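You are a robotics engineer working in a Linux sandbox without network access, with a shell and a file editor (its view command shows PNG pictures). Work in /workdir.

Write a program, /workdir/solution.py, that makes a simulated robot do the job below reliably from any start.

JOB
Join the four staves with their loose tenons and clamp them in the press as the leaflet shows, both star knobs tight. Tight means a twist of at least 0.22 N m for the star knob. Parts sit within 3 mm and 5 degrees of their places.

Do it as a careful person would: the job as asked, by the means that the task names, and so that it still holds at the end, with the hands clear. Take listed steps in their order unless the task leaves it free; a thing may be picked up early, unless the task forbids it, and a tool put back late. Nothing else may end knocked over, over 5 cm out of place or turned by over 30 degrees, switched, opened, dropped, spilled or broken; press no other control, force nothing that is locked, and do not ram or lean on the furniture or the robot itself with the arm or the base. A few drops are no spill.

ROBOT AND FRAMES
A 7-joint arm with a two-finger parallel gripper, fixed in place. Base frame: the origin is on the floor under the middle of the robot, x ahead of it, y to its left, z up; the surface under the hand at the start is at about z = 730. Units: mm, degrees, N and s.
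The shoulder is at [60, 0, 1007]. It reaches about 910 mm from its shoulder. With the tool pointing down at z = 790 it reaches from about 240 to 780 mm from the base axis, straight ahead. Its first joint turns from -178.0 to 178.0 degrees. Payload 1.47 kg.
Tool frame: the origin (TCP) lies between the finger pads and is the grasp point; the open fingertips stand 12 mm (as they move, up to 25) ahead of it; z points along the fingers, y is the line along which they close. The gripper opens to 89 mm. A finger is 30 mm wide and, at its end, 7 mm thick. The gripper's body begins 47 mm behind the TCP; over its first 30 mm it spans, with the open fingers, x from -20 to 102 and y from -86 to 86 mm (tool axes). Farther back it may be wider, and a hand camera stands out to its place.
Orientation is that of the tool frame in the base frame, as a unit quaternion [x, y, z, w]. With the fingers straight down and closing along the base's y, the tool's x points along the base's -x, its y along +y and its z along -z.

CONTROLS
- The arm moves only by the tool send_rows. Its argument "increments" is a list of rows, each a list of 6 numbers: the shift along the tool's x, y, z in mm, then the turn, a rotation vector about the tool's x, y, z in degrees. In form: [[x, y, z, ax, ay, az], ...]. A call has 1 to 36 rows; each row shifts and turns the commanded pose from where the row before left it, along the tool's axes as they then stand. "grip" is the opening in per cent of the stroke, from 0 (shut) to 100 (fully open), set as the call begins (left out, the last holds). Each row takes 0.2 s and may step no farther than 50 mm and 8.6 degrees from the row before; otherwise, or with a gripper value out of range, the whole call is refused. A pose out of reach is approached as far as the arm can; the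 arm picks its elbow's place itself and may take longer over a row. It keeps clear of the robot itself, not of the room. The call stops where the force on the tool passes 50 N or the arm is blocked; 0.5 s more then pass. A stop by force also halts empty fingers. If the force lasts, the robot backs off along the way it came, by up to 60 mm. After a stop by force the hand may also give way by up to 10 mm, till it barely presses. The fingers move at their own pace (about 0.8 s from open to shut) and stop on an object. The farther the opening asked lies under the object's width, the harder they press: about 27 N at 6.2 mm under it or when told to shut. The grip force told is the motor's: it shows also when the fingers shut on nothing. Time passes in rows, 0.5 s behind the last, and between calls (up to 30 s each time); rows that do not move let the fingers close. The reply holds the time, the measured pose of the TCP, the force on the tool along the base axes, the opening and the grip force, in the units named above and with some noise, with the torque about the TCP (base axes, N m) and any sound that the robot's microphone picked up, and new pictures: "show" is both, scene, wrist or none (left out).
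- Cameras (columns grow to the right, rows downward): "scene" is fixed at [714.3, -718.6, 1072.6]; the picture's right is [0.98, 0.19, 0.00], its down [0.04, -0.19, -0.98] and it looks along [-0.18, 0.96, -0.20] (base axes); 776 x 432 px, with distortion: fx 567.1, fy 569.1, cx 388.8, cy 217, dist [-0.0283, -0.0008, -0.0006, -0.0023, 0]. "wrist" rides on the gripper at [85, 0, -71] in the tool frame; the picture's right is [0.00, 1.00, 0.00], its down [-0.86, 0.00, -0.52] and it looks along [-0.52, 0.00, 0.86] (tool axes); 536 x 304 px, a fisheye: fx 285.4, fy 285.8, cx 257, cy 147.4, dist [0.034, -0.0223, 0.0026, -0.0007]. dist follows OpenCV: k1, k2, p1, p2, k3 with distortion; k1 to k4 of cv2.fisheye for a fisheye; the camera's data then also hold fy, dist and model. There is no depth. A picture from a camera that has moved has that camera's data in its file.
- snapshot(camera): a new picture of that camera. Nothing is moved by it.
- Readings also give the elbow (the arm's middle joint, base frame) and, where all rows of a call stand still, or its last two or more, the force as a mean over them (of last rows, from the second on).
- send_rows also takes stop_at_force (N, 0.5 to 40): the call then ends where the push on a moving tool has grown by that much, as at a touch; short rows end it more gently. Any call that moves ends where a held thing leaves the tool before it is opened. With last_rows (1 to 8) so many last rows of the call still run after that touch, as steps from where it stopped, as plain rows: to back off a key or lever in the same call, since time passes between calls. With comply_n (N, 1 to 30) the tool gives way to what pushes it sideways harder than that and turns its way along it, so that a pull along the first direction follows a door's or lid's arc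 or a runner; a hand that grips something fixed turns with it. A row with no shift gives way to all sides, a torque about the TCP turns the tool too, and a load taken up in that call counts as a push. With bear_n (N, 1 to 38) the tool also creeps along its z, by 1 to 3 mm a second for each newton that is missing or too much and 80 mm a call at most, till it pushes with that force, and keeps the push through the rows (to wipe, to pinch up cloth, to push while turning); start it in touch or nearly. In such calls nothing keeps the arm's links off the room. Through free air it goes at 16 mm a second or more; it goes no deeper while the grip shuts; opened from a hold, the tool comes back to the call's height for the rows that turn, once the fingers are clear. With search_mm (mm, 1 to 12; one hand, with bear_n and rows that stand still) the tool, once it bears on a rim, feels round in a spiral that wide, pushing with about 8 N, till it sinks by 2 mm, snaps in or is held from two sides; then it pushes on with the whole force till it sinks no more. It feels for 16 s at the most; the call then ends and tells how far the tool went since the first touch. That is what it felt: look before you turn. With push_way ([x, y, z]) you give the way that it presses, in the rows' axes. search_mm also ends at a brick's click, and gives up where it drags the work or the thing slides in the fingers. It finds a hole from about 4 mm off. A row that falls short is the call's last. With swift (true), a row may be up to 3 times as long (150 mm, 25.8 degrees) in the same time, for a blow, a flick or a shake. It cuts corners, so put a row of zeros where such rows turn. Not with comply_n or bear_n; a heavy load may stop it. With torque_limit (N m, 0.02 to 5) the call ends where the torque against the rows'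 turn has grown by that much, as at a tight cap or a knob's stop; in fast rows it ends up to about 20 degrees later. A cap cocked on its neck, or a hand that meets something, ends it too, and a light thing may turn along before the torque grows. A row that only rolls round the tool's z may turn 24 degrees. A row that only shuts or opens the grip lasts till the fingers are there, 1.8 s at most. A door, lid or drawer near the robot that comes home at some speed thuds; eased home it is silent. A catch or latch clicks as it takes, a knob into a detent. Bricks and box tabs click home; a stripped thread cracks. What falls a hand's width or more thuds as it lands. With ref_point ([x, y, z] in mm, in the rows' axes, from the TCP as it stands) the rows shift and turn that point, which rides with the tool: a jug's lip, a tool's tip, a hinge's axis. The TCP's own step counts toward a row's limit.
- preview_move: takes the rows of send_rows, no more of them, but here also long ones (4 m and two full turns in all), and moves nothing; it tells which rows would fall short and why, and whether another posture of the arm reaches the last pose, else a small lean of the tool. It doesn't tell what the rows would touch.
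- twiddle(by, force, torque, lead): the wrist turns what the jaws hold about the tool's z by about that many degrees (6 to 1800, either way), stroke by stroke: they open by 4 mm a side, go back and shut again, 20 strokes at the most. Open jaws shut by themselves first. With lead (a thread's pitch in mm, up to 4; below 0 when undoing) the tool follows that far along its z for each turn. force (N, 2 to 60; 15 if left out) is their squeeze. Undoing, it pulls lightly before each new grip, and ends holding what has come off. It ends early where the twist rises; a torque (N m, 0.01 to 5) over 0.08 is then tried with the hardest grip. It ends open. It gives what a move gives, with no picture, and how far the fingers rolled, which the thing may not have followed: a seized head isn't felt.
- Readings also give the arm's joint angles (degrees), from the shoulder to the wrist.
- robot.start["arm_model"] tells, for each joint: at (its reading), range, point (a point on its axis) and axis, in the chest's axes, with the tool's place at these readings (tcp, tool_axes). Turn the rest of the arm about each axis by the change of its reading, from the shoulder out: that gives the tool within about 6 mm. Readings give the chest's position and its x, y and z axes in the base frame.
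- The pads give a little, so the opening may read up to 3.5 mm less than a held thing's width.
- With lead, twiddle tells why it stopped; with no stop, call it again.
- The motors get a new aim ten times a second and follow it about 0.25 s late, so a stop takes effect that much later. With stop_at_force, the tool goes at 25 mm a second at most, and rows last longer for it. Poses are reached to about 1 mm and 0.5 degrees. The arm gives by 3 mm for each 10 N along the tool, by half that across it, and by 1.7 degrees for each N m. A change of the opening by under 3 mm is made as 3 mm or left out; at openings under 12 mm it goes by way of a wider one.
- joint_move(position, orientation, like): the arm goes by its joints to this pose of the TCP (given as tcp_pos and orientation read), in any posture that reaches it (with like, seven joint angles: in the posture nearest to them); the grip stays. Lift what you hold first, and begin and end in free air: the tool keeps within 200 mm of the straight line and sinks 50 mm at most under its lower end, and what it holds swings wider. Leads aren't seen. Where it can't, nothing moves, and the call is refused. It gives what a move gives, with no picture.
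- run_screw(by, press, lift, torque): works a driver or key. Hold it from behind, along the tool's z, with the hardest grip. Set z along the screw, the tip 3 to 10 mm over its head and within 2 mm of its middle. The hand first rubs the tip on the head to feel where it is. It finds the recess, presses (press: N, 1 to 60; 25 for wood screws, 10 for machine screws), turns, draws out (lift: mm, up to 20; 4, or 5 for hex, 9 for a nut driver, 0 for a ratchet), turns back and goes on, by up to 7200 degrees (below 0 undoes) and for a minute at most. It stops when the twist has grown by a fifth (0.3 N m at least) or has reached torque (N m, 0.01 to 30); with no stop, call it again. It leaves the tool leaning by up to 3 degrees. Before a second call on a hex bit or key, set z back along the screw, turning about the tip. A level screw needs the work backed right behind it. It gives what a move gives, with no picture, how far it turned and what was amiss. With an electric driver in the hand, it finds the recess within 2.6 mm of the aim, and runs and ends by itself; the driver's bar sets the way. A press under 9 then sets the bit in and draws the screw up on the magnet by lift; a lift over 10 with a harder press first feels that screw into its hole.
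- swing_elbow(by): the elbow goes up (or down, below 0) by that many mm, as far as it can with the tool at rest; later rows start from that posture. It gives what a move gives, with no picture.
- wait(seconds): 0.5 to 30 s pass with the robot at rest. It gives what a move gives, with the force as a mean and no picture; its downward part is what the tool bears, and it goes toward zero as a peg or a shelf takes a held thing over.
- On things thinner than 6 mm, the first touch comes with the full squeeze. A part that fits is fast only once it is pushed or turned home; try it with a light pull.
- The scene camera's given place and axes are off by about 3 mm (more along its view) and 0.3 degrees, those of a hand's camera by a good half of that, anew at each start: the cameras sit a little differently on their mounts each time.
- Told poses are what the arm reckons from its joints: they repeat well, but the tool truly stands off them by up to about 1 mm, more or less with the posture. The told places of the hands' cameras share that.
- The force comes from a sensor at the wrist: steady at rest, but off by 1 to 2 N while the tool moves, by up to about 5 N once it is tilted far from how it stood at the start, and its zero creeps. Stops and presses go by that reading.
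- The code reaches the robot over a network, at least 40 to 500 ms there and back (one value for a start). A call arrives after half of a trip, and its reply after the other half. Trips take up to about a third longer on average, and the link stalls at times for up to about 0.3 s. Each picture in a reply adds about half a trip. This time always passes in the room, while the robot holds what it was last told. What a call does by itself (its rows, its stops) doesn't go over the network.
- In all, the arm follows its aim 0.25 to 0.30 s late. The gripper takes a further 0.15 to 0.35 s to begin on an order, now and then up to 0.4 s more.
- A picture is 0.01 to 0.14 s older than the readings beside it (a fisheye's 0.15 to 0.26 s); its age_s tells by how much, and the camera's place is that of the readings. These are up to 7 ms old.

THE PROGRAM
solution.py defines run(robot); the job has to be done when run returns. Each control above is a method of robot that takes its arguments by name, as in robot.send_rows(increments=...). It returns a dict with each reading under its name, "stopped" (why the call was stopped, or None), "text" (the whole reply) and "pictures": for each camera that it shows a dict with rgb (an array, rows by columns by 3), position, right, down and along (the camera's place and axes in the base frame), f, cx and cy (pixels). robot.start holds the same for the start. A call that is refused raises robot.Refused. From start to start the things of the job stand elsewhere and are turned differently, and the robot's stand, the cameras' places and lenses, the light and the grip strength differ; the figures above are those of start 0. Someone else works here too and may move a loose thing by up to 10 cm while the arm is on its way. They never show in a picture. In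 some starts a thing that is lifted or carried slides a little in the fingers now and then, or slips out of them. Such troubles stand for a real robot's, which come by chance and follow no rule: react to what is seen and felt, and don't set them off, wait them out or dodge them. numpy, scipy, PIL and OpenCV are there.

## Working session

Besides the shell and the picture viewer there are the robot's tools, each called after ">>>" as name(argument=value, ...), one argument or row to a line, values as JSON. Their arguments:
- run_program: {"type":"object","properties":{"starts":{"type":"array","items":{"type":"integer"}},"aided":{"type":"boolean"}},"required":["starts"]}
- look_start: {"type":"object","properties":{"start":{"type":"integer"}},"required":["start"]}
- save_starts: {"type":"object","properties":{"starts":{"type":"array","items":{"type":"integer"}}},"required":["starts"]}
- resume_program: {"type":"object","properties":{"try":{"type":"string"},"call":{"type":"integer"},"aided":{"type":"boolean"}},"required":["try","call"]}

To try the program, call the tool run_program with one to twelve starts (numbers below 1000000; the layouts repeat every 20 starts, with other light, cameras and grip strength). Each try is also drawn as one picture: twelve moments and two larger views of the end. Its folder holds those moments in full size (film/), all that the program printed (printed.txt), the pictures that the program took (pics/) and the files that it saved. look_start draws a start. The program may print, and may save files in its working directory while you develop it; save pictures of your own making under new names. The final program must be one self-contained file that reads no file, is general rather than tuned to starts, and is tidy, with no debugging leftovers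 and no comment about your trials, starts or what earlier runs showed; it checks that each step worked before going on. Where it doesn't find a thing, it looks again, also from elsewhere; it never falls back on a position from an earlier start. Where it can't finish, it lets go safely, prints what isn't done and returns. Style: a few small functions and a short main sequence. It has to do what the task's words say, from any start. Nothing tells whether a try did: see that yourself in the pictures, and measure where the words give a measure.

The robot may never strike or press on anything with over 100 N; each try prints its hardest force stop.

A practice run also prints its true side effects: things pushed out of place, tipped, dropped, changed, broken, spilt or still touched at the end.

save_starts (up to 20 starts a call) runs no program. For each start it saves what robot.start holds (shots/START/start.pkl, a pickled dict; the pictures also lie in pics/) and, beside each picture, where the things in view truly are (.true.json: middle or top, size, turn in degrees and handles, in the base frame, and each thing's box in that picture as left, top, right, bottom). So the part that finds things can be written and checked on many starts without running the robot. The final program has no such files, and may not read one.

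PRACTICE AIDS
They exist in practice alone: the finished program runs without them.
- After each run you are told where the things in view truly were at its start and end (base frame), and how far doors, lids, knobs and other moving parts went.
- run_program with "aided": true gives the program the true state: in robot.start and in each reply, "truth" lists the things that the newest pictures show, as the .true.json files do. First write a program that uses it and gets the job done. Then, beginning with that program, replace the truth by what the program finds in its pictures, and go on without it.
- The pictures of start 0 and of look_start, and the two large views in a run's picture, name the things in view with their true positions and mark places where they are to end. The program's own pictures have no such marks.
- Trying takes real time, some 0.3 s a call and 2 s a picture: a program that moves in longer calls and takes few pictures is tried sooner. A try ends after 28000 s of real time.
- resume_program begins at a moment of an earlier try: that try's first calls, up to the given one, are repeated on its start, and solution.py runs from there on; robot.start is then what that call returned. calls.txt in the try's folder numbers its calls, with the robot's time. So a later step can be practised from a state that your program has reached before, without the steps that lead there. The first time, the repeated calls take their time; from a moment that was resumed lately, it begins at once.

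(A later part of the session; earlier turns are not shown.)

```bash
cd /workdir; wc -l src/*.py; ls runs | tail -20
```

```text
   89 src/a_geometry.py
  128 src/b_parts.py
   91 src/c_vision.py
  194 src/d_find.py
  128 src/e_arm.py
  148 src/f_plan.py
  161 src/g_look.py
  277 src/h_work.py
 1216 total
021_start409
021_start410
021_start412
021_start413
021_start419
022_start400
022_start401
022_start403
022_start409
022_start411
022_start413
022_start414
022_start415
022_start416
022_start417
022_start418
022_start419
023_start403
023_start413
024_start403
```

```bash
cd /workdir; cat src/a_geometry.py src/b_parts.py src/c_vision.py
```

```text
"""Stack four staves with loose tenons in the panel press; clamp them with bar, spacers and knobs.

Poses are 4x4 matrices in the base frame (mm, degrees). A thing's own frame lies in the middle
of its top face, with x along its length and z up.
"""
from contextlib import suppress
from copy import copy
from dataclasses import dataclass
from functools import cache
from itertools import product
from typing import NamedTuple

import cv2
import numpy as np
from numpy.linalg import inv, norm
from scipy.spatial.transform import Rotation


class Trouble(Exception):
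    """A step did not work out."""


def expect(condition, complaint):
    if not condition:
        raise Trouble(complaint)


# ---------------------------------------------------------------- geometry

def rigid(rotation, position):
    pose = np.eye(4)
    pose[:3, :3], pose[:3, 3] = rotation, position
    return pose


def frame(x=0, y=0, z=0, yaw=0, pitch=0, roll=0):
    return rigid(Rotation.from_euler("ZYX", [yaw, pitch, roll], degrees=True).as_matrix(), [x, y, z])


def from_row(row):
    """The pose for a shift and a rotation vector."""
    return rigid(cv2.Rodrigues(np.radians(row[3:]))[0], row[:3])


def to_row(pose):
    return np.r_[pose[:3, 3], Rotation.from_matrix(pose[:3, :3]).as_rotvec(degrees=True)]


def apply(pose, points):
    return points @ pose[:3, :3].T + pose[:3, 3]


def raised(pose, height):
    return frame(z=height) @ pose


def apart(pose, other):
    return norm((pose - other)[:3, 3])


def unit(vectors):
    return vectors / (norm(vectors, axis=-1, keepdims=True) + 1e-9)


def heading(vector):
    return np.degrees(np.arctan2(vector[1], vector[0]))


def tilt(pose):
    return np.degrees(np.arccos(np.clip(pose[2, 2], -1, 1)))


def lattice(*spans, spacing=9):
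    """Points that fill a box, given its span along each axis."""
    return np.array(list(product(*(np.linspace(a, b, 2 + int(abs(b - a) / spacing)) for a, b in spans))))


def rectangle(length, width):
    return np.array([[1, -1], [1, 1], [-1, 1], [-1, -1]]) * [length / 2, width / 2]


def circle(diameter, sides=16, lobes=0):
    angle = np.arange(sides) * 2 * np.pi / sides
    return (diameter / 2 + lobes * np.cos(6 * angle))[:, None] * np.c_[np.cos(angle), np.sin(angle)]


def oblong(length, width):
    end = circle(width, 8)[[6, 7, 0, 1, 2]] + [(length - width) / 2, 0]
    return np.r_[end, -end]


# ---------------------------------------------------------------- the parts and the job

def prism_edges(outline, wall):
    """Samples on the edges of an upright prism: point, tangent and the normals of both faces."""
    up, samples = np.array([0, 0, 1.0]), []
    corners = np.c_[outline, np.zeros(len(outline))]
    for before, corner, after in zip(np.roll(corners, 1, 0), corners, np.roll(corners, -1, 0)):
        along, count = unit(after - corner), max(1, int(norm(after - corner) ** 0.6))
        side, last_side = np.cross(along, up), np.cross(unit(corner - before), up)
        tops = corner + np.outer((np.arange(count) + 0.8) / (count + 0.6), after - corner)
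        samples += [[top, along, up, side if wall else up] for top in tops]
        if wall:
            samples += [[top - wall * up, along, -up, side] for top in tops]
            samples += [[corner - share * wall * up, up, last_side, side] for share in (0.25, 0.5, 0.75)]
    return np.array(samples)


def moved_edges(pose, edges):
    return edges @ pose[:3, :3].T + np.r_[pose[None, :3, 3], np.zeros((3, 3))]


class Shape:
    """A prism with holes in its top and bottom faces.

    colour: log brightness, log red/green and log green/blue, all against those of the mat.
    wall: how much of the height shows as a side wall. bite: how far the fingers reach down it.
    extras: further solid boxes, as (middle, size).
    """

    def __init__(self, outline, height, colour, holes=(), holes_below=(), wall=None, bite=0, extras=()):
        self.outline, self.height, self.colour, self.bite = outline, height, np.float32(colour), bite
        self.length, self.width = np.ptp(outline, axis=0)
        self.round, self.long = self.length < 1.2 * self.width, self.length > 200
        self.holes, self.holes_below, self.wall = holes, holes_below, wall or height
        self.edges = np.concatenate([prism_edges(outline, self.wall), *(prism_edges(hole, 0) for hole in holes),
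                                     *(moved_edges(self.face(2), prism_edges(hole, 0)) for hole in holes_below)])
        self.boxes = [((0, 0, -height / 2), (self.length, self.width, height)), *extras]

    def face(self, quarter):
        """The frame of the top (0), the bottom (2) or a side (1, 3), with z pointing out of it."""
        return frame(z=-self.height / 2, roll=90 * quarter) @ frame(z=(self.height, self.width)[quarter % 2] / 2)

    def joined(self, *others):
        """This shape with others set on it, each given as (shape, pose)."""
        whole = copy(self)
        for shape, pose in others:
            whole.edges = np.r_[whole.edges, moved_edges(pose, shape.edges)]
            whole.boxes = whole.boxes + [(apply(pose, np.array(middle)), size) for middle, size in shape.boxes]
        return whole

    def points(self):
        return np.r_[self.edges[:, 0], [[0, 0, -self.height]]]


def pair(outline, x):
    return [outline + [x, 0], outline - [x, 0]] if x else []


def stave(height, mortises_above, mortises_below, colour):
    mortise = oblong(20.6, 6.6)
    return Shape(rectangle(228, 18), height, colour, pair(mortise, mortises_above), pair(mortise, mortises_below), bite=22)


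def star_knob(colour):
    star = Shape(circle(37, 36, lobes=2.4), 13, colour, [BORE], bite=15)
    knob = star.joined((Shape(circle(18, 12), 10, colour, (), [BORE]), frame(z=-13)))
    knob.height = 23
    return knob


ROD_X, ROD_HEIGHT, BORE = 138, 185, circle(9.4, 8)
RODS = [(Shape(circle(8, 12), ROD_HEIGHT, (0, 0, 0)), frame(x, 0, ROD_HEIGHT)) for x in (-ROD_X, ROD_X)]
FEET = [((x, 0, -36), (50, 150, 12)) for x in (-110, 110)]
WALL_AND_WINDOW = [((-740, 93, 0), (4000, 200, 2000)), ((0, 70, 500), (1200, 200, 1000)), ((0, 45, 10), (1200, 200, 20))]
SHAPES = {
    "sill": Shape(rectangle(1200, 200), 30, (0, 0, 0), extras=WALL_AND_WINDOW),
    "mat": Shape(rectangle(860, 330), 10, (0, 0, 0), extras=[((0, 0, -60), (3000, 3000, 100))]),
    "leaflet": Shape(rectangle(420, 297), 100, (0.7, 0.41, 0.09), wall=0.5, extras=[((0, 0, 0), (420, 297, 8))]),
    "press": Shape(rectangle(320, 80), 42, (0.63, 0.56, 0.30), [rectangle(228.8, 18.8)], wall=30, extras=FEET).joined(*RODS),
    "block": Shape(rectangle(150, 90), 17, (0.53, 0.51, 0.20)),
    "walnut": stave(42, 70, 0, (-0.24, 0.65, 0.22)),
    "maple": stave(34, 45, 70, (0.87, 0.43, 0.17)),
    "cherry": stave(36, 80, 45, (0.06, 0.92, 0.40)),
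    "beech": stave(38, 0, 80, (0.58, 0.60, 0.37)),
    "bar": Shape(rectangle(320, 32), 22, (0.35, 0.61, 0.45), *[pair(circle(10.6, 8), ROD_X)] * 2, bite=17),
    "tenon": Shape(oblong(20, 6), 30, (0.34, 0.60, 0.31), bite=12.5),
    "spacer": Shape(circle(24), 10, (0.74, 0.40, 0.07), [BORE], [BORE], bite=7.5),
    "knob": star_knob((-0.58, 0.37, 0.02)),
}
STAVES, EITHER_WAY_UP = {"walnut", "maple", "cherry", "beech"}, {"bar", "tenon", "spacer"}
SOCKETS = [frame(x, y, 18) for x in (-50, 0, 50) for y in (-24, 24)]
SILL_FROM_MAT = frame(740, 405, 248)


@dataclass(eq=False)
class Thing:
    """Something on the table; base is the thing that it sits in or on and moves with."""
    name: str
    pose: np.ndarray
    base: "Thing" = None

    @property
    def shape(self):
        return SHAPES[self.name]


class Step(NamedTuple):
    """A part's top goes to (x, 0, z) in the frame of a landmark; its slot, tenons or rods take it in by depth."""
    part: str
    landmark: str
    x: float
    z: float
    depth: float


BOARD = [
    Step("walnut", "press", 0, 30, 12), Step("tenon", "walnut", -70, 15, 15), Step("tenon", "walnut", 70, 15, 15),
    Step("maple", "press", 0, 64, 15), Step("tenon", "maple", -45, 15, 15), Step("tenon", "maple", 45, 15, 15),
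    Step("cherry", "press", 0, 100, 15), Step("tenon", "cherry", -80, 15, 15), Step("tenon", "cherry", 80, 15, 15),
    Step("beech", "press", 0, 138, 15),
]
CLAMP = [
    Step("bar", "press", 0, 160, 47),
    Step("spacer", "press", -ROD_X, 170, 25), Step("spacer", "press", ROD_X, 170, 25),
    Step("knob", "press", -ROD_X, 201, 7.5), Step("knob", "press", ROD_X, 201, 7.5),
]


# ---------------------------------------------------------------- fitting shapes to pictures

class View:
    """A wrist picture in colours relative to the mat's, and the pose of the camera that took it."""

    def __init__(self, picture, camera):
        self.lens, self.camera = picture, camera
        self.image = cv2.GaussianBlur(picture["rgb"].astype(np.float32), (0, 0), 0.6) + 10
        red, green, blue = self.image.transpose(2, 0, 1)
        teal = (green > 1.15 * red) & (green ** 2 > 1.15 * red * blue)
        self.shows_mat = teal.mean() > 0.02
        self.image /= np.median(self.image[teal], 0) if self.shows_mat else np.float32([66, 99, 105])

    def hide(self, points):
        """Blank out what lies behind a solid with these points."""
        hull = cv2.convexHull(np.int32(self.pixels(apply(inv(self.camera), points)).round()))
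        cv2.fillConvexPoly(self.image, hull, (np.nan,) * 3)

    def pixels(self, points):
        """Fisheye projection of points given in the camera's frame."""
        angle = np.arctan2(norm(points[..., :2], axis=-1), points[..., 2])
        radius = angle * np.polyval([*self.lens["dist"][3::-1], 1], angle ** 2)
        scale, centre = [self.lens["f"], self.lens["fy"]], [self.lens["cx"], self.lens["cy"]]
        return np.float32(unit(points[..., :2]) * radius[..., None] * scale + centre)

    def sample(self, points):
        return cv2.remap(self.image, self.pixels(points), None, cv2.INTER_LINEAR, borderValue=(np.nan,) * 3)


def strongest_steps(colours, places, reach):
    """For rows of colours sampled at half-pixel places: where each row's edge is, and how clear (0 to 1)."""
    slope = norm(colours[:, 2:] - colours[:, :-2], axis=2)
    before, here, after, places = slope[:, :-2], slope[:, 1:-1], slope[:, 2:], places[2:-2]
    contrast = np.where((here >= before) & (here >= after), here / colours[:, 2:-2].mean(2), 0)
    best = np.arange(len(here)), (contrast / (contrast + 0.15) * np.exp(-0.7 * (places / reach) ** 2)).argmax(1)
    fraction = np.clip((after - before)[best] / ((2 * here - before - after)[best] + 1e-6), -1, 1)
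    return places[best[1]] + fraction / 4, contrast[best] ** 2 / (contrast[best] ** 2 + 0.1 ** 2)


def unblocked(points, eye, boxes):
    """Which points are seen from the eye past all the boxes."""
    middles, sizes = np.array(boxes).transpose(1, 0, 2)[:, :, None]
    ends = [(middles + side * (sizes / 2 - 1) - points) / (eye - points + 1e-9) for side in (-1, 1)]
    return np.all(np.maximum(np.minimum(*ends).max(2), 0) > np.maximum(*ends).min(2), axis=0)


def edge_offsets(view, shape, pose, reach):
    """Search across the visible edges of a thing, whose pose is given in the camera's frame.

    Returns for each sample the offset of the edge in pixels, its clarity, and how that offset
    answers to a small move of the thing (6 values) and of the camera (6 more).
    """
    points, tangents, *faces = shape.edges.transpose(1, 0, 2)
    rays = points - inv(pose)[:3, 3]
    facing = sum((rays * face).sum(1) < 0 for face in faces)
    shown = (facing == 1) | (facing == 2) & (np.abs(tangents[:, 2]) < 0.5)
    if len(shape.boxes) > 1:
        shown &= unblocked(points, inv(pose)[:3, 3], shape.boxes)
    points, across = points[shown], unit(np.cross(rays, tangents))[shown]
    pixel = norm(rays[shown], axis=1, keepdims=True) / view.lens["f"]
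    places = np.arange(-reach - 1, reach + 1.1, 0.5)
    colours = view.sample(apply(pose, points[:, None] + (across * pixel)[:, None] * places[:, None]))
    seen = np.isfinite(colours).all((1, 2))
    turned = across @ pose[:3, :3].T
    answer = np.c_[across, np.radians(np.cross(points, across)),
                   -turned, -np.radians(np.cross(apply(pose, points), turned))] / pixel
    return *strongest_steps(colours[seen], places, reach), answer[seen]


def fit(views, shape, guess, spread, reaches=(6, 4, 3, 2, 2)):
    """Pull a shape's edges onto those in the views.

    spread: how far the guess (6 values) and the camera's mount (6 more, if given) may be off.
    Returns the share of the edges that were met, along both level axes, the pose, and the mount's correction.
    """
    free, change, prior = len(spread), np.zeros(12), np.diag(1 / np.square(spread))
    for reach in reaches:
        pose, mount = guess @ from_row(change[:6]), from_row(change[6:])
        found = [edge_offsets(view, shape, inv(view.camera @ mount) @ pose, reach) for view in views]
        offset, clarity, answer = (np.concatenate(column) for column in zip(*found))
        answer, step = answer[:, :free], np.zeros(free)
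        for width in reach * np.array([1, 0.5, 0.25, 0.2]):
            weighted = answer.T * clarity / (1 + ((offset - answer @ step) / width) ** 2) ** 2
            step = np.linalg.solve(weighted @ answer + prior, weighted @ offset - prior @ change[:free])
        change[:free] += step
    met = clarity * np.exp(-(offset - answer @ step) ** 2)
    level = np.delete(unit(answer[:, :3]) ** 2, np.abs(guess[2, :3]).argmax(), 1)
    share = np.sqrt(np.prod((met @ level + met.sum() / (2 * len(met) + 10)) / (level.sum(0) + 1)))
    return share, guess @ from_row(change[:6]), from_row(change[6:])
```

```bash
cd /workdir; cat src/d_find.py src/e_arm.py
```

```text
# ---------------------------------------------------------------- finding things

TABLE_HEIGHT, SHOULDER = 730, np.array([60, 0, 0])
COLOUR_AXES = np.float32([[1 / 3, 1 / 3, 1 / 3], [1, -1, 0], [0, 1, -1]])


def score_of(entry):
    return entry[0]


def best_of(scored):
    return max(scored, key=score_of)[1]


def room(points, things, upward=4):
    """How far each point stays from the things; a gap above a thing counts `upward` times."""
    gaps = np.full(len(points), 1e3)
    for thing in things:
        local = apply(inv(thing.pose), points)
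        for middle, size in thing.shape.boxes:
            outside = np.maximum(np.abs(local - middle) - np.divide(size, 2), 0) * [1, 1, upward]
            gaps = np.minimum(gaps, norm(outside, axis=1))
    return gaps


def colour_map(views, colour, plane, span, cell):
    """A grid over a rectangle of a plane, and how well the views agree that it has this colour (0 to 1)."""
    points = apply(plane, np.dstack(np.meshgrid(*(np.arange(-side / 2, side / 2, cell) for side in span), [0])))
    total, weights = np.log(0.1) * 0.02, 0.02
    for view in views:
        seen = np.float32(apply(inv(view.camera), points))
        off = (np.log(view.sample(seen)) @ COLOUR_AXES.T - colour) / np.float32([0.25, 0.06, 0.06])
        likeness = np.log(0.1 + np.exp(-0.5 * (off ** 2).sum(2)))
        weight = np.isfinite(likeness) * (400 / norm(seen, axis=2)) ** 4
        total, weights = total + np.nan_to_num(likeness) * weight, weights + weight
    return points, np.float32(np.exp(total / weights) - 0.1)


def stand_out(picture, outline):
    """How far a face of this outline (in cells) would stand out from its surroundings, at each cell."""
    half = int(np.abs(outline).max()) + 7
    face = np.zeros((2 * half + 1,) * 2, np.float32)
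    cv2.fillPoly(face, [np.int32(16 * (outline + half))], 1, shift=4)
    rim = cv2.dilate(face, np.ones((9, 9))) - cv2.dilate(face, np.ones((3, 3)))
    inside, around = (cv2.filter2D(picture, -1, k / k.sum()) for k in (face, rim))
    return inside * (1 - around) ** 2


def spots(views, colour, outline, plane, span, allowed=lambda points: True, cell=3):
    """The likeliest places of a face with this colour and outline in a rectangle of a plane, as (score, pose)."""
    points, picture = colour_map(views, colour, plane, span, cell)
    length, width = np.ptp(outline, axis=0)
    yaws = [0] if length < 1.2 * width else np.arange(0, 180, 3)
    scores = np.array([stand_out(picture, outline @ frame(yaw=-yaw)[:2, :2] / cell) for yaw in yaws])
    best = (scores.max(0).ravel() * allowed(points.reshape(-1, 3))).reshape(picture.shape)
    enough = max(0.05, 0.4 * best.max())
    for _ in range(8):
        score, (column, row) = cv2.minMaxLoc(best)[1::2]
        if score > enough:
            yield score, rigid(plane[:3, :3], points[row, column]) @ frame(yaw=yaws[scores[:, row, column].argmax()])
        cv2.circle(best, (column, row), int(max(length / 3, 30) / cell), 0, -1)


def ground(points, things):
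    """The height of the upright things under each point."""
    heights = np.zeros(len(points))
    for thing in things:
        local = apply(inv(thing.pose), points)
        for middle, size in thing.shape.boxes if tilt(thing.pose) < 5 else ():
            over = np.all(np.abs(local - middle)[:, :2] < np.divide(size[:2], 2) - 2, axis=1)
            heights = np.maximum(heights, over * (thing.pose[2, 3] + middle[2] + size[2] / 2))
    return heights


def set_down(shape, middle, level):
    """The pose of a shape whose middle has this place and turn, once it has sunk onto a level or onto levels per point."""
    pose = middle @ frame(z=shape.height / 2)
    return raised(pose, np.max(level - apply(pose, shape.points())[:, 2]))


def ring_guesses(shape, spot, others):
    """The ways in which a spacer or a knob may rest at a spot: flat, leaning, on its rim or on its back."""
    ways = [(0, 0)] + [(yaw, lean) for yaw in range(0, 360, 30) for lean in (44, 90)]
    phases = {0: (0,), 44: (0,), 90: (0,)}
    if shape is SHAPES["knob"]:
        ways, phases = ways + [(0, 180)], {0: (0, 20, 40), 44: (0, 30), 90: (30,), 180: (0, 20, 40)}
    spot = frame(*spot[:3, 3], heading(spot[:3, 3] - SHOULDER))
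    levels = np.unique(ground(apply(spot, np.c_[circle(shape.length + 8), np.zeros(16)]), others))
    return [set_down(shape, spot @ frame(yaw=yaw, pitch=lean) @ frame(yaw=phase), level)
            for yaw, lean in ways for phase in phases[lean] for level in levels[:2]]


def bar_guesses(shape, spot, roll, others):
    """The ways in which an oblong thing may rest near a spot: level, or with one end up on something."""
    def on_ground(middle):
        return set_down(shape, middle, ground(apply(middle @ frame(z=shape.height / 2), shape.points()), others))

    leans = np.arange(-15, 16, 1.5) if shape.long and shape.bite else (0,)
    reach = np.array([-8, 0, 8]) * (1 if shape.length > 100 else 0.4)
    return [min((on_ground(spot @ frame(x, 0.6 * y, pitch=lean, roll=roll)) for lean in leans),
                key=lambda pose: pose[2, 3] - pose[2, 2] * shape.height / 2) for x, y in product(reach, reach)]


def lies_flat(pose):
    return np.abs(pose[2, :3]).max() > np.cos(np.radians(1.2))


def refit(views, shape, guess):
    """(share of edges met, pose) of a thing near a guess; what lies flat stays so."""
    up = np.abs(guess[2, :3]).round()
    spread = np.r_[4 - 3.9 * up, 0.001 + 8 * up] if lies_flat(guess) else [4, 4, 4, 6, 6, 8]
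    return fit(views, shape, guess, spread)[:2]


def nearest(views, pose, count=3):
    return sorted(views, key=lambda view: apart(view.camera, pose))[:count]


def find(views, name, others, around=None, lifts=(0,)):
    """(share of edges met, pose) of a thing that is none of the others, anywhere by the mat or around a pose.

    lifts: how far above the mat it may lie.
    """
    shape, mat = SHAPES[name], others[0]
    plane, span = mat.pose @ frame(0, 90, -4), (1200, 660)
    if around is not None:
        plane[:2, 3], span = around[:2, 3], (shape.length + 300,) * 2
    postures = [(0, shape.outline, shape.height)]
    if shape.bite and not shape.round:
        postures.append((90, rectangle(shape.length, shape.height), shape.width))

    def allowed(points):
        free = [room(points + [0, 0, rise], others[1:], 1) > 0.4 * shape.width for rise in (6, 90)]
        free += [norm((points - twin.pose[:3, 3])[:, :2], axis=1) > shape.width for twin in others if twin.name == name]
        return np.all(free, axis=0) & (apply(inv(mat.pose), points)[:, 1] > -200)

    found = [(0, (0, None))]
    for (roll, outline, height), lift in product(postures, lifts):
        for score, spot in spots(views, shape.colour, outline, raised(plane, height + lift), span, allowed):
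            for guess in ring_guesses(shape, spot, others) if shape.round else bar_guesses(shape, spot, roll, others):
                met, pose = refit(nearest(views, spot), shape, guess)
                points = apply(pose, shape.points())
                rests = abs(np.min(points[:, 2] - ground(points, others))) < 3 and lies_flat(guess) == lies_flat(pose)
                if rests and allowed(points.mean(0)[None])[0]:
                    found.append((met * score ** 0.3 * (1 if lies_flat(pose) else 0.9), (met, pose)))
    return best_of(found)


def brightness(view, points):
    """The log brightness of points against the mat's; nan where the view does not show them."""
    return np.log(view.sample(apply(inv(view.camera), points)[None])[0]).mean(1)


def fills_hole(views, tenon):
    """Whether a tenon stands at this pose; if not, its dark hole shows."""
    return any(brightness(view, apply(tenon, np.outer([0, -7, -15], [0, 0, 1]))).min() > -0.18 for view in views)


def darkness_of_holes(views, shape, pose):
    """How well a stave's mortises show where this pose would have them."""
    total = 0
    for view, (quarter, holes) in product(views, ((0, shape.holes), (2, shape.holes_below))):
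        face = pose @ shape.face(quarter)
        for hole in holes:
            points = apply(face, np.r_[hole.mean(0), 0] + np.outer([0, -18, 18], [1, 0, 0]))
            (inside, *beside), ray = brightness(view, points), view.camera[:3, 3] - points[0]
            weight = max(unit(ray) @ face[:3, 2] - 0.2, 0) * (400 / norm(ray)) ** 2
            total += weight * np.nan_to_num(0.82 - np.exp(inside - np.mean(beside)))
    return total


def find_mat(views):
    """The mat, with its y pointing away from the robot."""
    shape, fits = SHAPES["mat"], []
    for _, spot in spots(views, shape.colour, shape.outline, frame(300, 0, TABLE_HEIGHT + shape.height), (1600, 2000), cell=10):
        spot = spot @ frame(yaw=180 * (spot[:2, 1] @ spot[:2, 3] < 0))
        fits += [fit(views, shape, spot @ frame(x, y, yaw=yaw), [15, 15, 0.3, 0.001, 0.001, 3], (12, 8, 5, 3, 2))
                 for x, y, yaw in product((-12, 0, 12), (-8, 8), (-1.5, 1.5))]
    expect(fits, "the mat is not in sight")
    return Thing("mat", best_of(fits))


def find_leaflet(views, mat):
    """The leaflet that leans behind the mat, found by where its paper begins: a list of one thing, or none."""
    shape = SHAPES["leaflet"]
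    points, paper = colour_map(views, shape.colour, mat.pose @ frame(0, 240, -8), (1400, 240), 3)
    strip = cv2.blur(paper, (int(shape.length / 3), 6), borderType=cv2.BORDER_CONSTANT)
    score, (column, row) = cv2.minMaxLoc(strip[6:] - 2 * strip[:-6])[1::2]
    foot = rigid(mat.pose[:3, :3], points[row + 3, column])
    fits = [fit(views, shape, foot @ frame(x, roll=63) @ frame(y=shape.width / 2), [20, 3, 5, 0.3, 0.1, 1], (10, 7, 5, 3, 2))
            for x in range(-30, 31, 15)]
    return [Thing("leaflet", best_of(fits))] if score > 0.08 else []


# ---------------------------------------------------------------- the arm and its hand

STROKE = 89
STILL = [0.0] * 6


def fingertip(opening):
    return 25 - 13 * (opening / STROKE) ** 3


@cache
def hand_points(opening):
    """Points that fill the fingers, their links, the gripper's body, the camera and the wrist, in the tool's frame."""
    gap, tip = opening / 2, fingertip(opening)
    half = [((-15, 15), (gap, gap + 7), (tip - 13, tip)), ((-15, 15), (gap, gap + 14), (-12, tip - 13)),
            ((-15, 15), (gap, gap + 20), (-22, -12)), ((-15, 15), (gap, gap + 32), (-32, -20)),
            ((-15, 15), (0, 52 + 0.39 * opening), (-75, -32)), ((-35, 35), (0, 50), (-150, -45)),
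            ((-56, -35), (0, 18), (-120, -82)), ((72, 108), (0, 18), (-100, -62))]
    points = np.concatenate([lattice(*spans) for spans in half])
    return np.r_[points, points * [1, -1, 1], lattice((-45, 45), (-45, 45), (-260, -150), spacing=31)]


class Arm:
    """The robot, with its latest readings, the pose it was last told, the part in its hand and the walls it keeps off."""

    def __init__(self, robot):
        self.robot, self.model = robot, {key: np.array(value) for key, value in robot.start["arm_model"].items()}
        self.chest = rigid(np.transpose(robot.start["chest axes"]), robot.start["chest position"])
        self.part, self.hold, self.walls = None, None, []
        self.read(robot.start)
        camera = robot.start["pictures"]["wrist"]
        axes = Rotation.from_matrix([camera[axis] for axis in ("right", "down", "along")]).as_matrix().T
        self.aim, self.mount = self.pose, inv(self.pose) @ rigid(axes, camera["position"])

    def read(self, reply):
        self.pose = rigid(Rotation.from_quat(reply["orientation"]).as_matrix(), reply["tcp_pos"])
        self.opening, self.squeezing = reply["opening"], reply["finger_force"] > 5
        self.angles, self.stopped = np.array(reply["joint angles"]), reply["stopped"] or ""
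        if self.stopped:
            self.aim = self.pose
        if self.part and ("left the tool" in self.stopped or self.opening < 3):
            part, self.part = self.part, None
            if norm((self.pose - part.pose)[:2, 3]) > 40:
                part.pose, part.base = self.pose @ inv(self.hold), None
            raise Trouble(f"the {part.name} slipped out of the fingers")

    def call(self, control, **arguments):
        self.read(getattr(self.robot, control)(**arguments))

    def load(self):
        """Points that fill the held part, in the tool's frame."""
        return apply(inv(self.hold), self.part.shape.points()) if self.part else np.zeros((0, 3))

    def chain(self, angles):
        """The tool's pose at these joint angles, and a point and the direction of each joint's axis."""
        pose, points, axes = self.chest, [], []
        for point, axis, turn in zip(self.model["point"], self.model["axis"], angles - self.model["at"]):
            points.append(apply(pose, point))
            axes.append(pose[:3, :3] @ axis)
            spin = cv2.Rodrigues(axis * np.radians(turn))[0]
            pose = pose @ rigid(spin, point - spin @ point)
        return pose @ rigid(self.model["tool_axes"].T, self.model["tcp"]), np.array(points), np.array(axes)

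    def solve(self, goal):
        """Joint angles for a pose, with the elbow up and well short of stretched; None if there are none."""
        azimuth = heading(goal[:3, 3] - SHOULDER)
        angles = np.array([azimuth, 10, 0, 100, 0, 60, (azimuth - heading(goal[:, 1]) + 90) % 360 - 180])
        free, (low, high) = [0, 1, 3, 4, 5, 6], self.model["range"].T
        for _ in range(25):
            pose, points, axes = self.chain(angles)
            error = np.r_[(goal - pose)[:3, 3], 200 * cv2.Rodrigues(goal[:3, :3] @ pose[:3, :3].T)[0].ravel()]
            if norm(error) < 0.5:
                angles[6] = (angles[6] + 180) % 360 - 180
                return angles if angles[3] > 36 and np.all((low + 3 < angles) & (angles < high - 3)) else None
            slopes = np.c_[np.cross(axes, pose[:3, 3] - points), 200 * axes][free]
            step = np.degrees(np.linalg.solve(slopes @ slopes.T + 25 * np.eye(6), slopes @ error))
            angles[free] += step * min(1, 20 / np.abs(step).max())
        return None

    def send(self, rows, **options):
        self.call("send_rows", increments=np.array(rows).tolist(), **options)

    def glide(self, *poses, step=50, turn=8, **options):
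        """Go through the poses in straight lines, in one call."""
        rows = []
        for pose in poses:
            change = to_row(inv(self.aim) @ pose)
            count = int(max(norm(change[:3]) / step, norm(change[3:]) / turn)) + 1
            way = [from_row(change * index / count) for index in range(count + 1)]
            rows += [to_row(inv(here) @ there) for here, there in zip(way, way[1:])]
            self.aim = pose
        self.send(rows + [STILL], **options)

    def go(self, *poses, **options):
        """Glide through free air and make sure of the last pose."""
        self.glide(*poses, **options)
        if not self.stopped and apart(self.pose, poses[-1]) > 1.5:
            self.aim = self.pose
            self.glide(poses[-1], **options)
        expect(not self.stopped and apart(self.pose, poses[-1]) < 4, "the hand was held up on its way")

    def swing(self, goal):
        """Go by the joints, high over the table. Close to the robot's own body the last bit goes in a straight line."""
        turn, outward = Rotation.from_matrix(goal[:3, :3]).as_quat(), unit((goal[:3, 3] - SHOULDER)[:2])
        for shift in range(0, 150, 30):
            self.aim = stop = frame(*shift * outward) @ goal
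            with suppress(self.robot.Refused):
                if (angles := self.solve(stop)) is not None:
                    self.call("joint_move", position=stop[:3, 3].tolist(), orientation=turn.tolist(), like=angles.tolist())
                    expect(apart(self.pose, stop) < 10, "the arm was held up on its way")
                    return self.go(goal) if shift else None
        raise Trouble("a place is out of reach")

    def grip(self, opening):
        self.send([STILL], grip=min(100, 100 * opening / STROKE))

    def look(self):
        """A view past the fingers and their load."""
        self.call("wait", seconds=0.5)
        view = View(self.robot.snapshot(camera="wrist")["pictures"]["wrist"], self.pose @ self.mount)
        finger = lattice((-17, 17), (self.opening / 2 - 1, self.opening / 2 + 22), (-45, fingertip(self.opening) + 2))
        for side in (1, -1):
            view.hide(apply(self.pose, finger * [1, side, 1]))
        if self.part:
            view.hide(apply(self.pose, self.load() * [1, 1.2, 1]))
        return view
```

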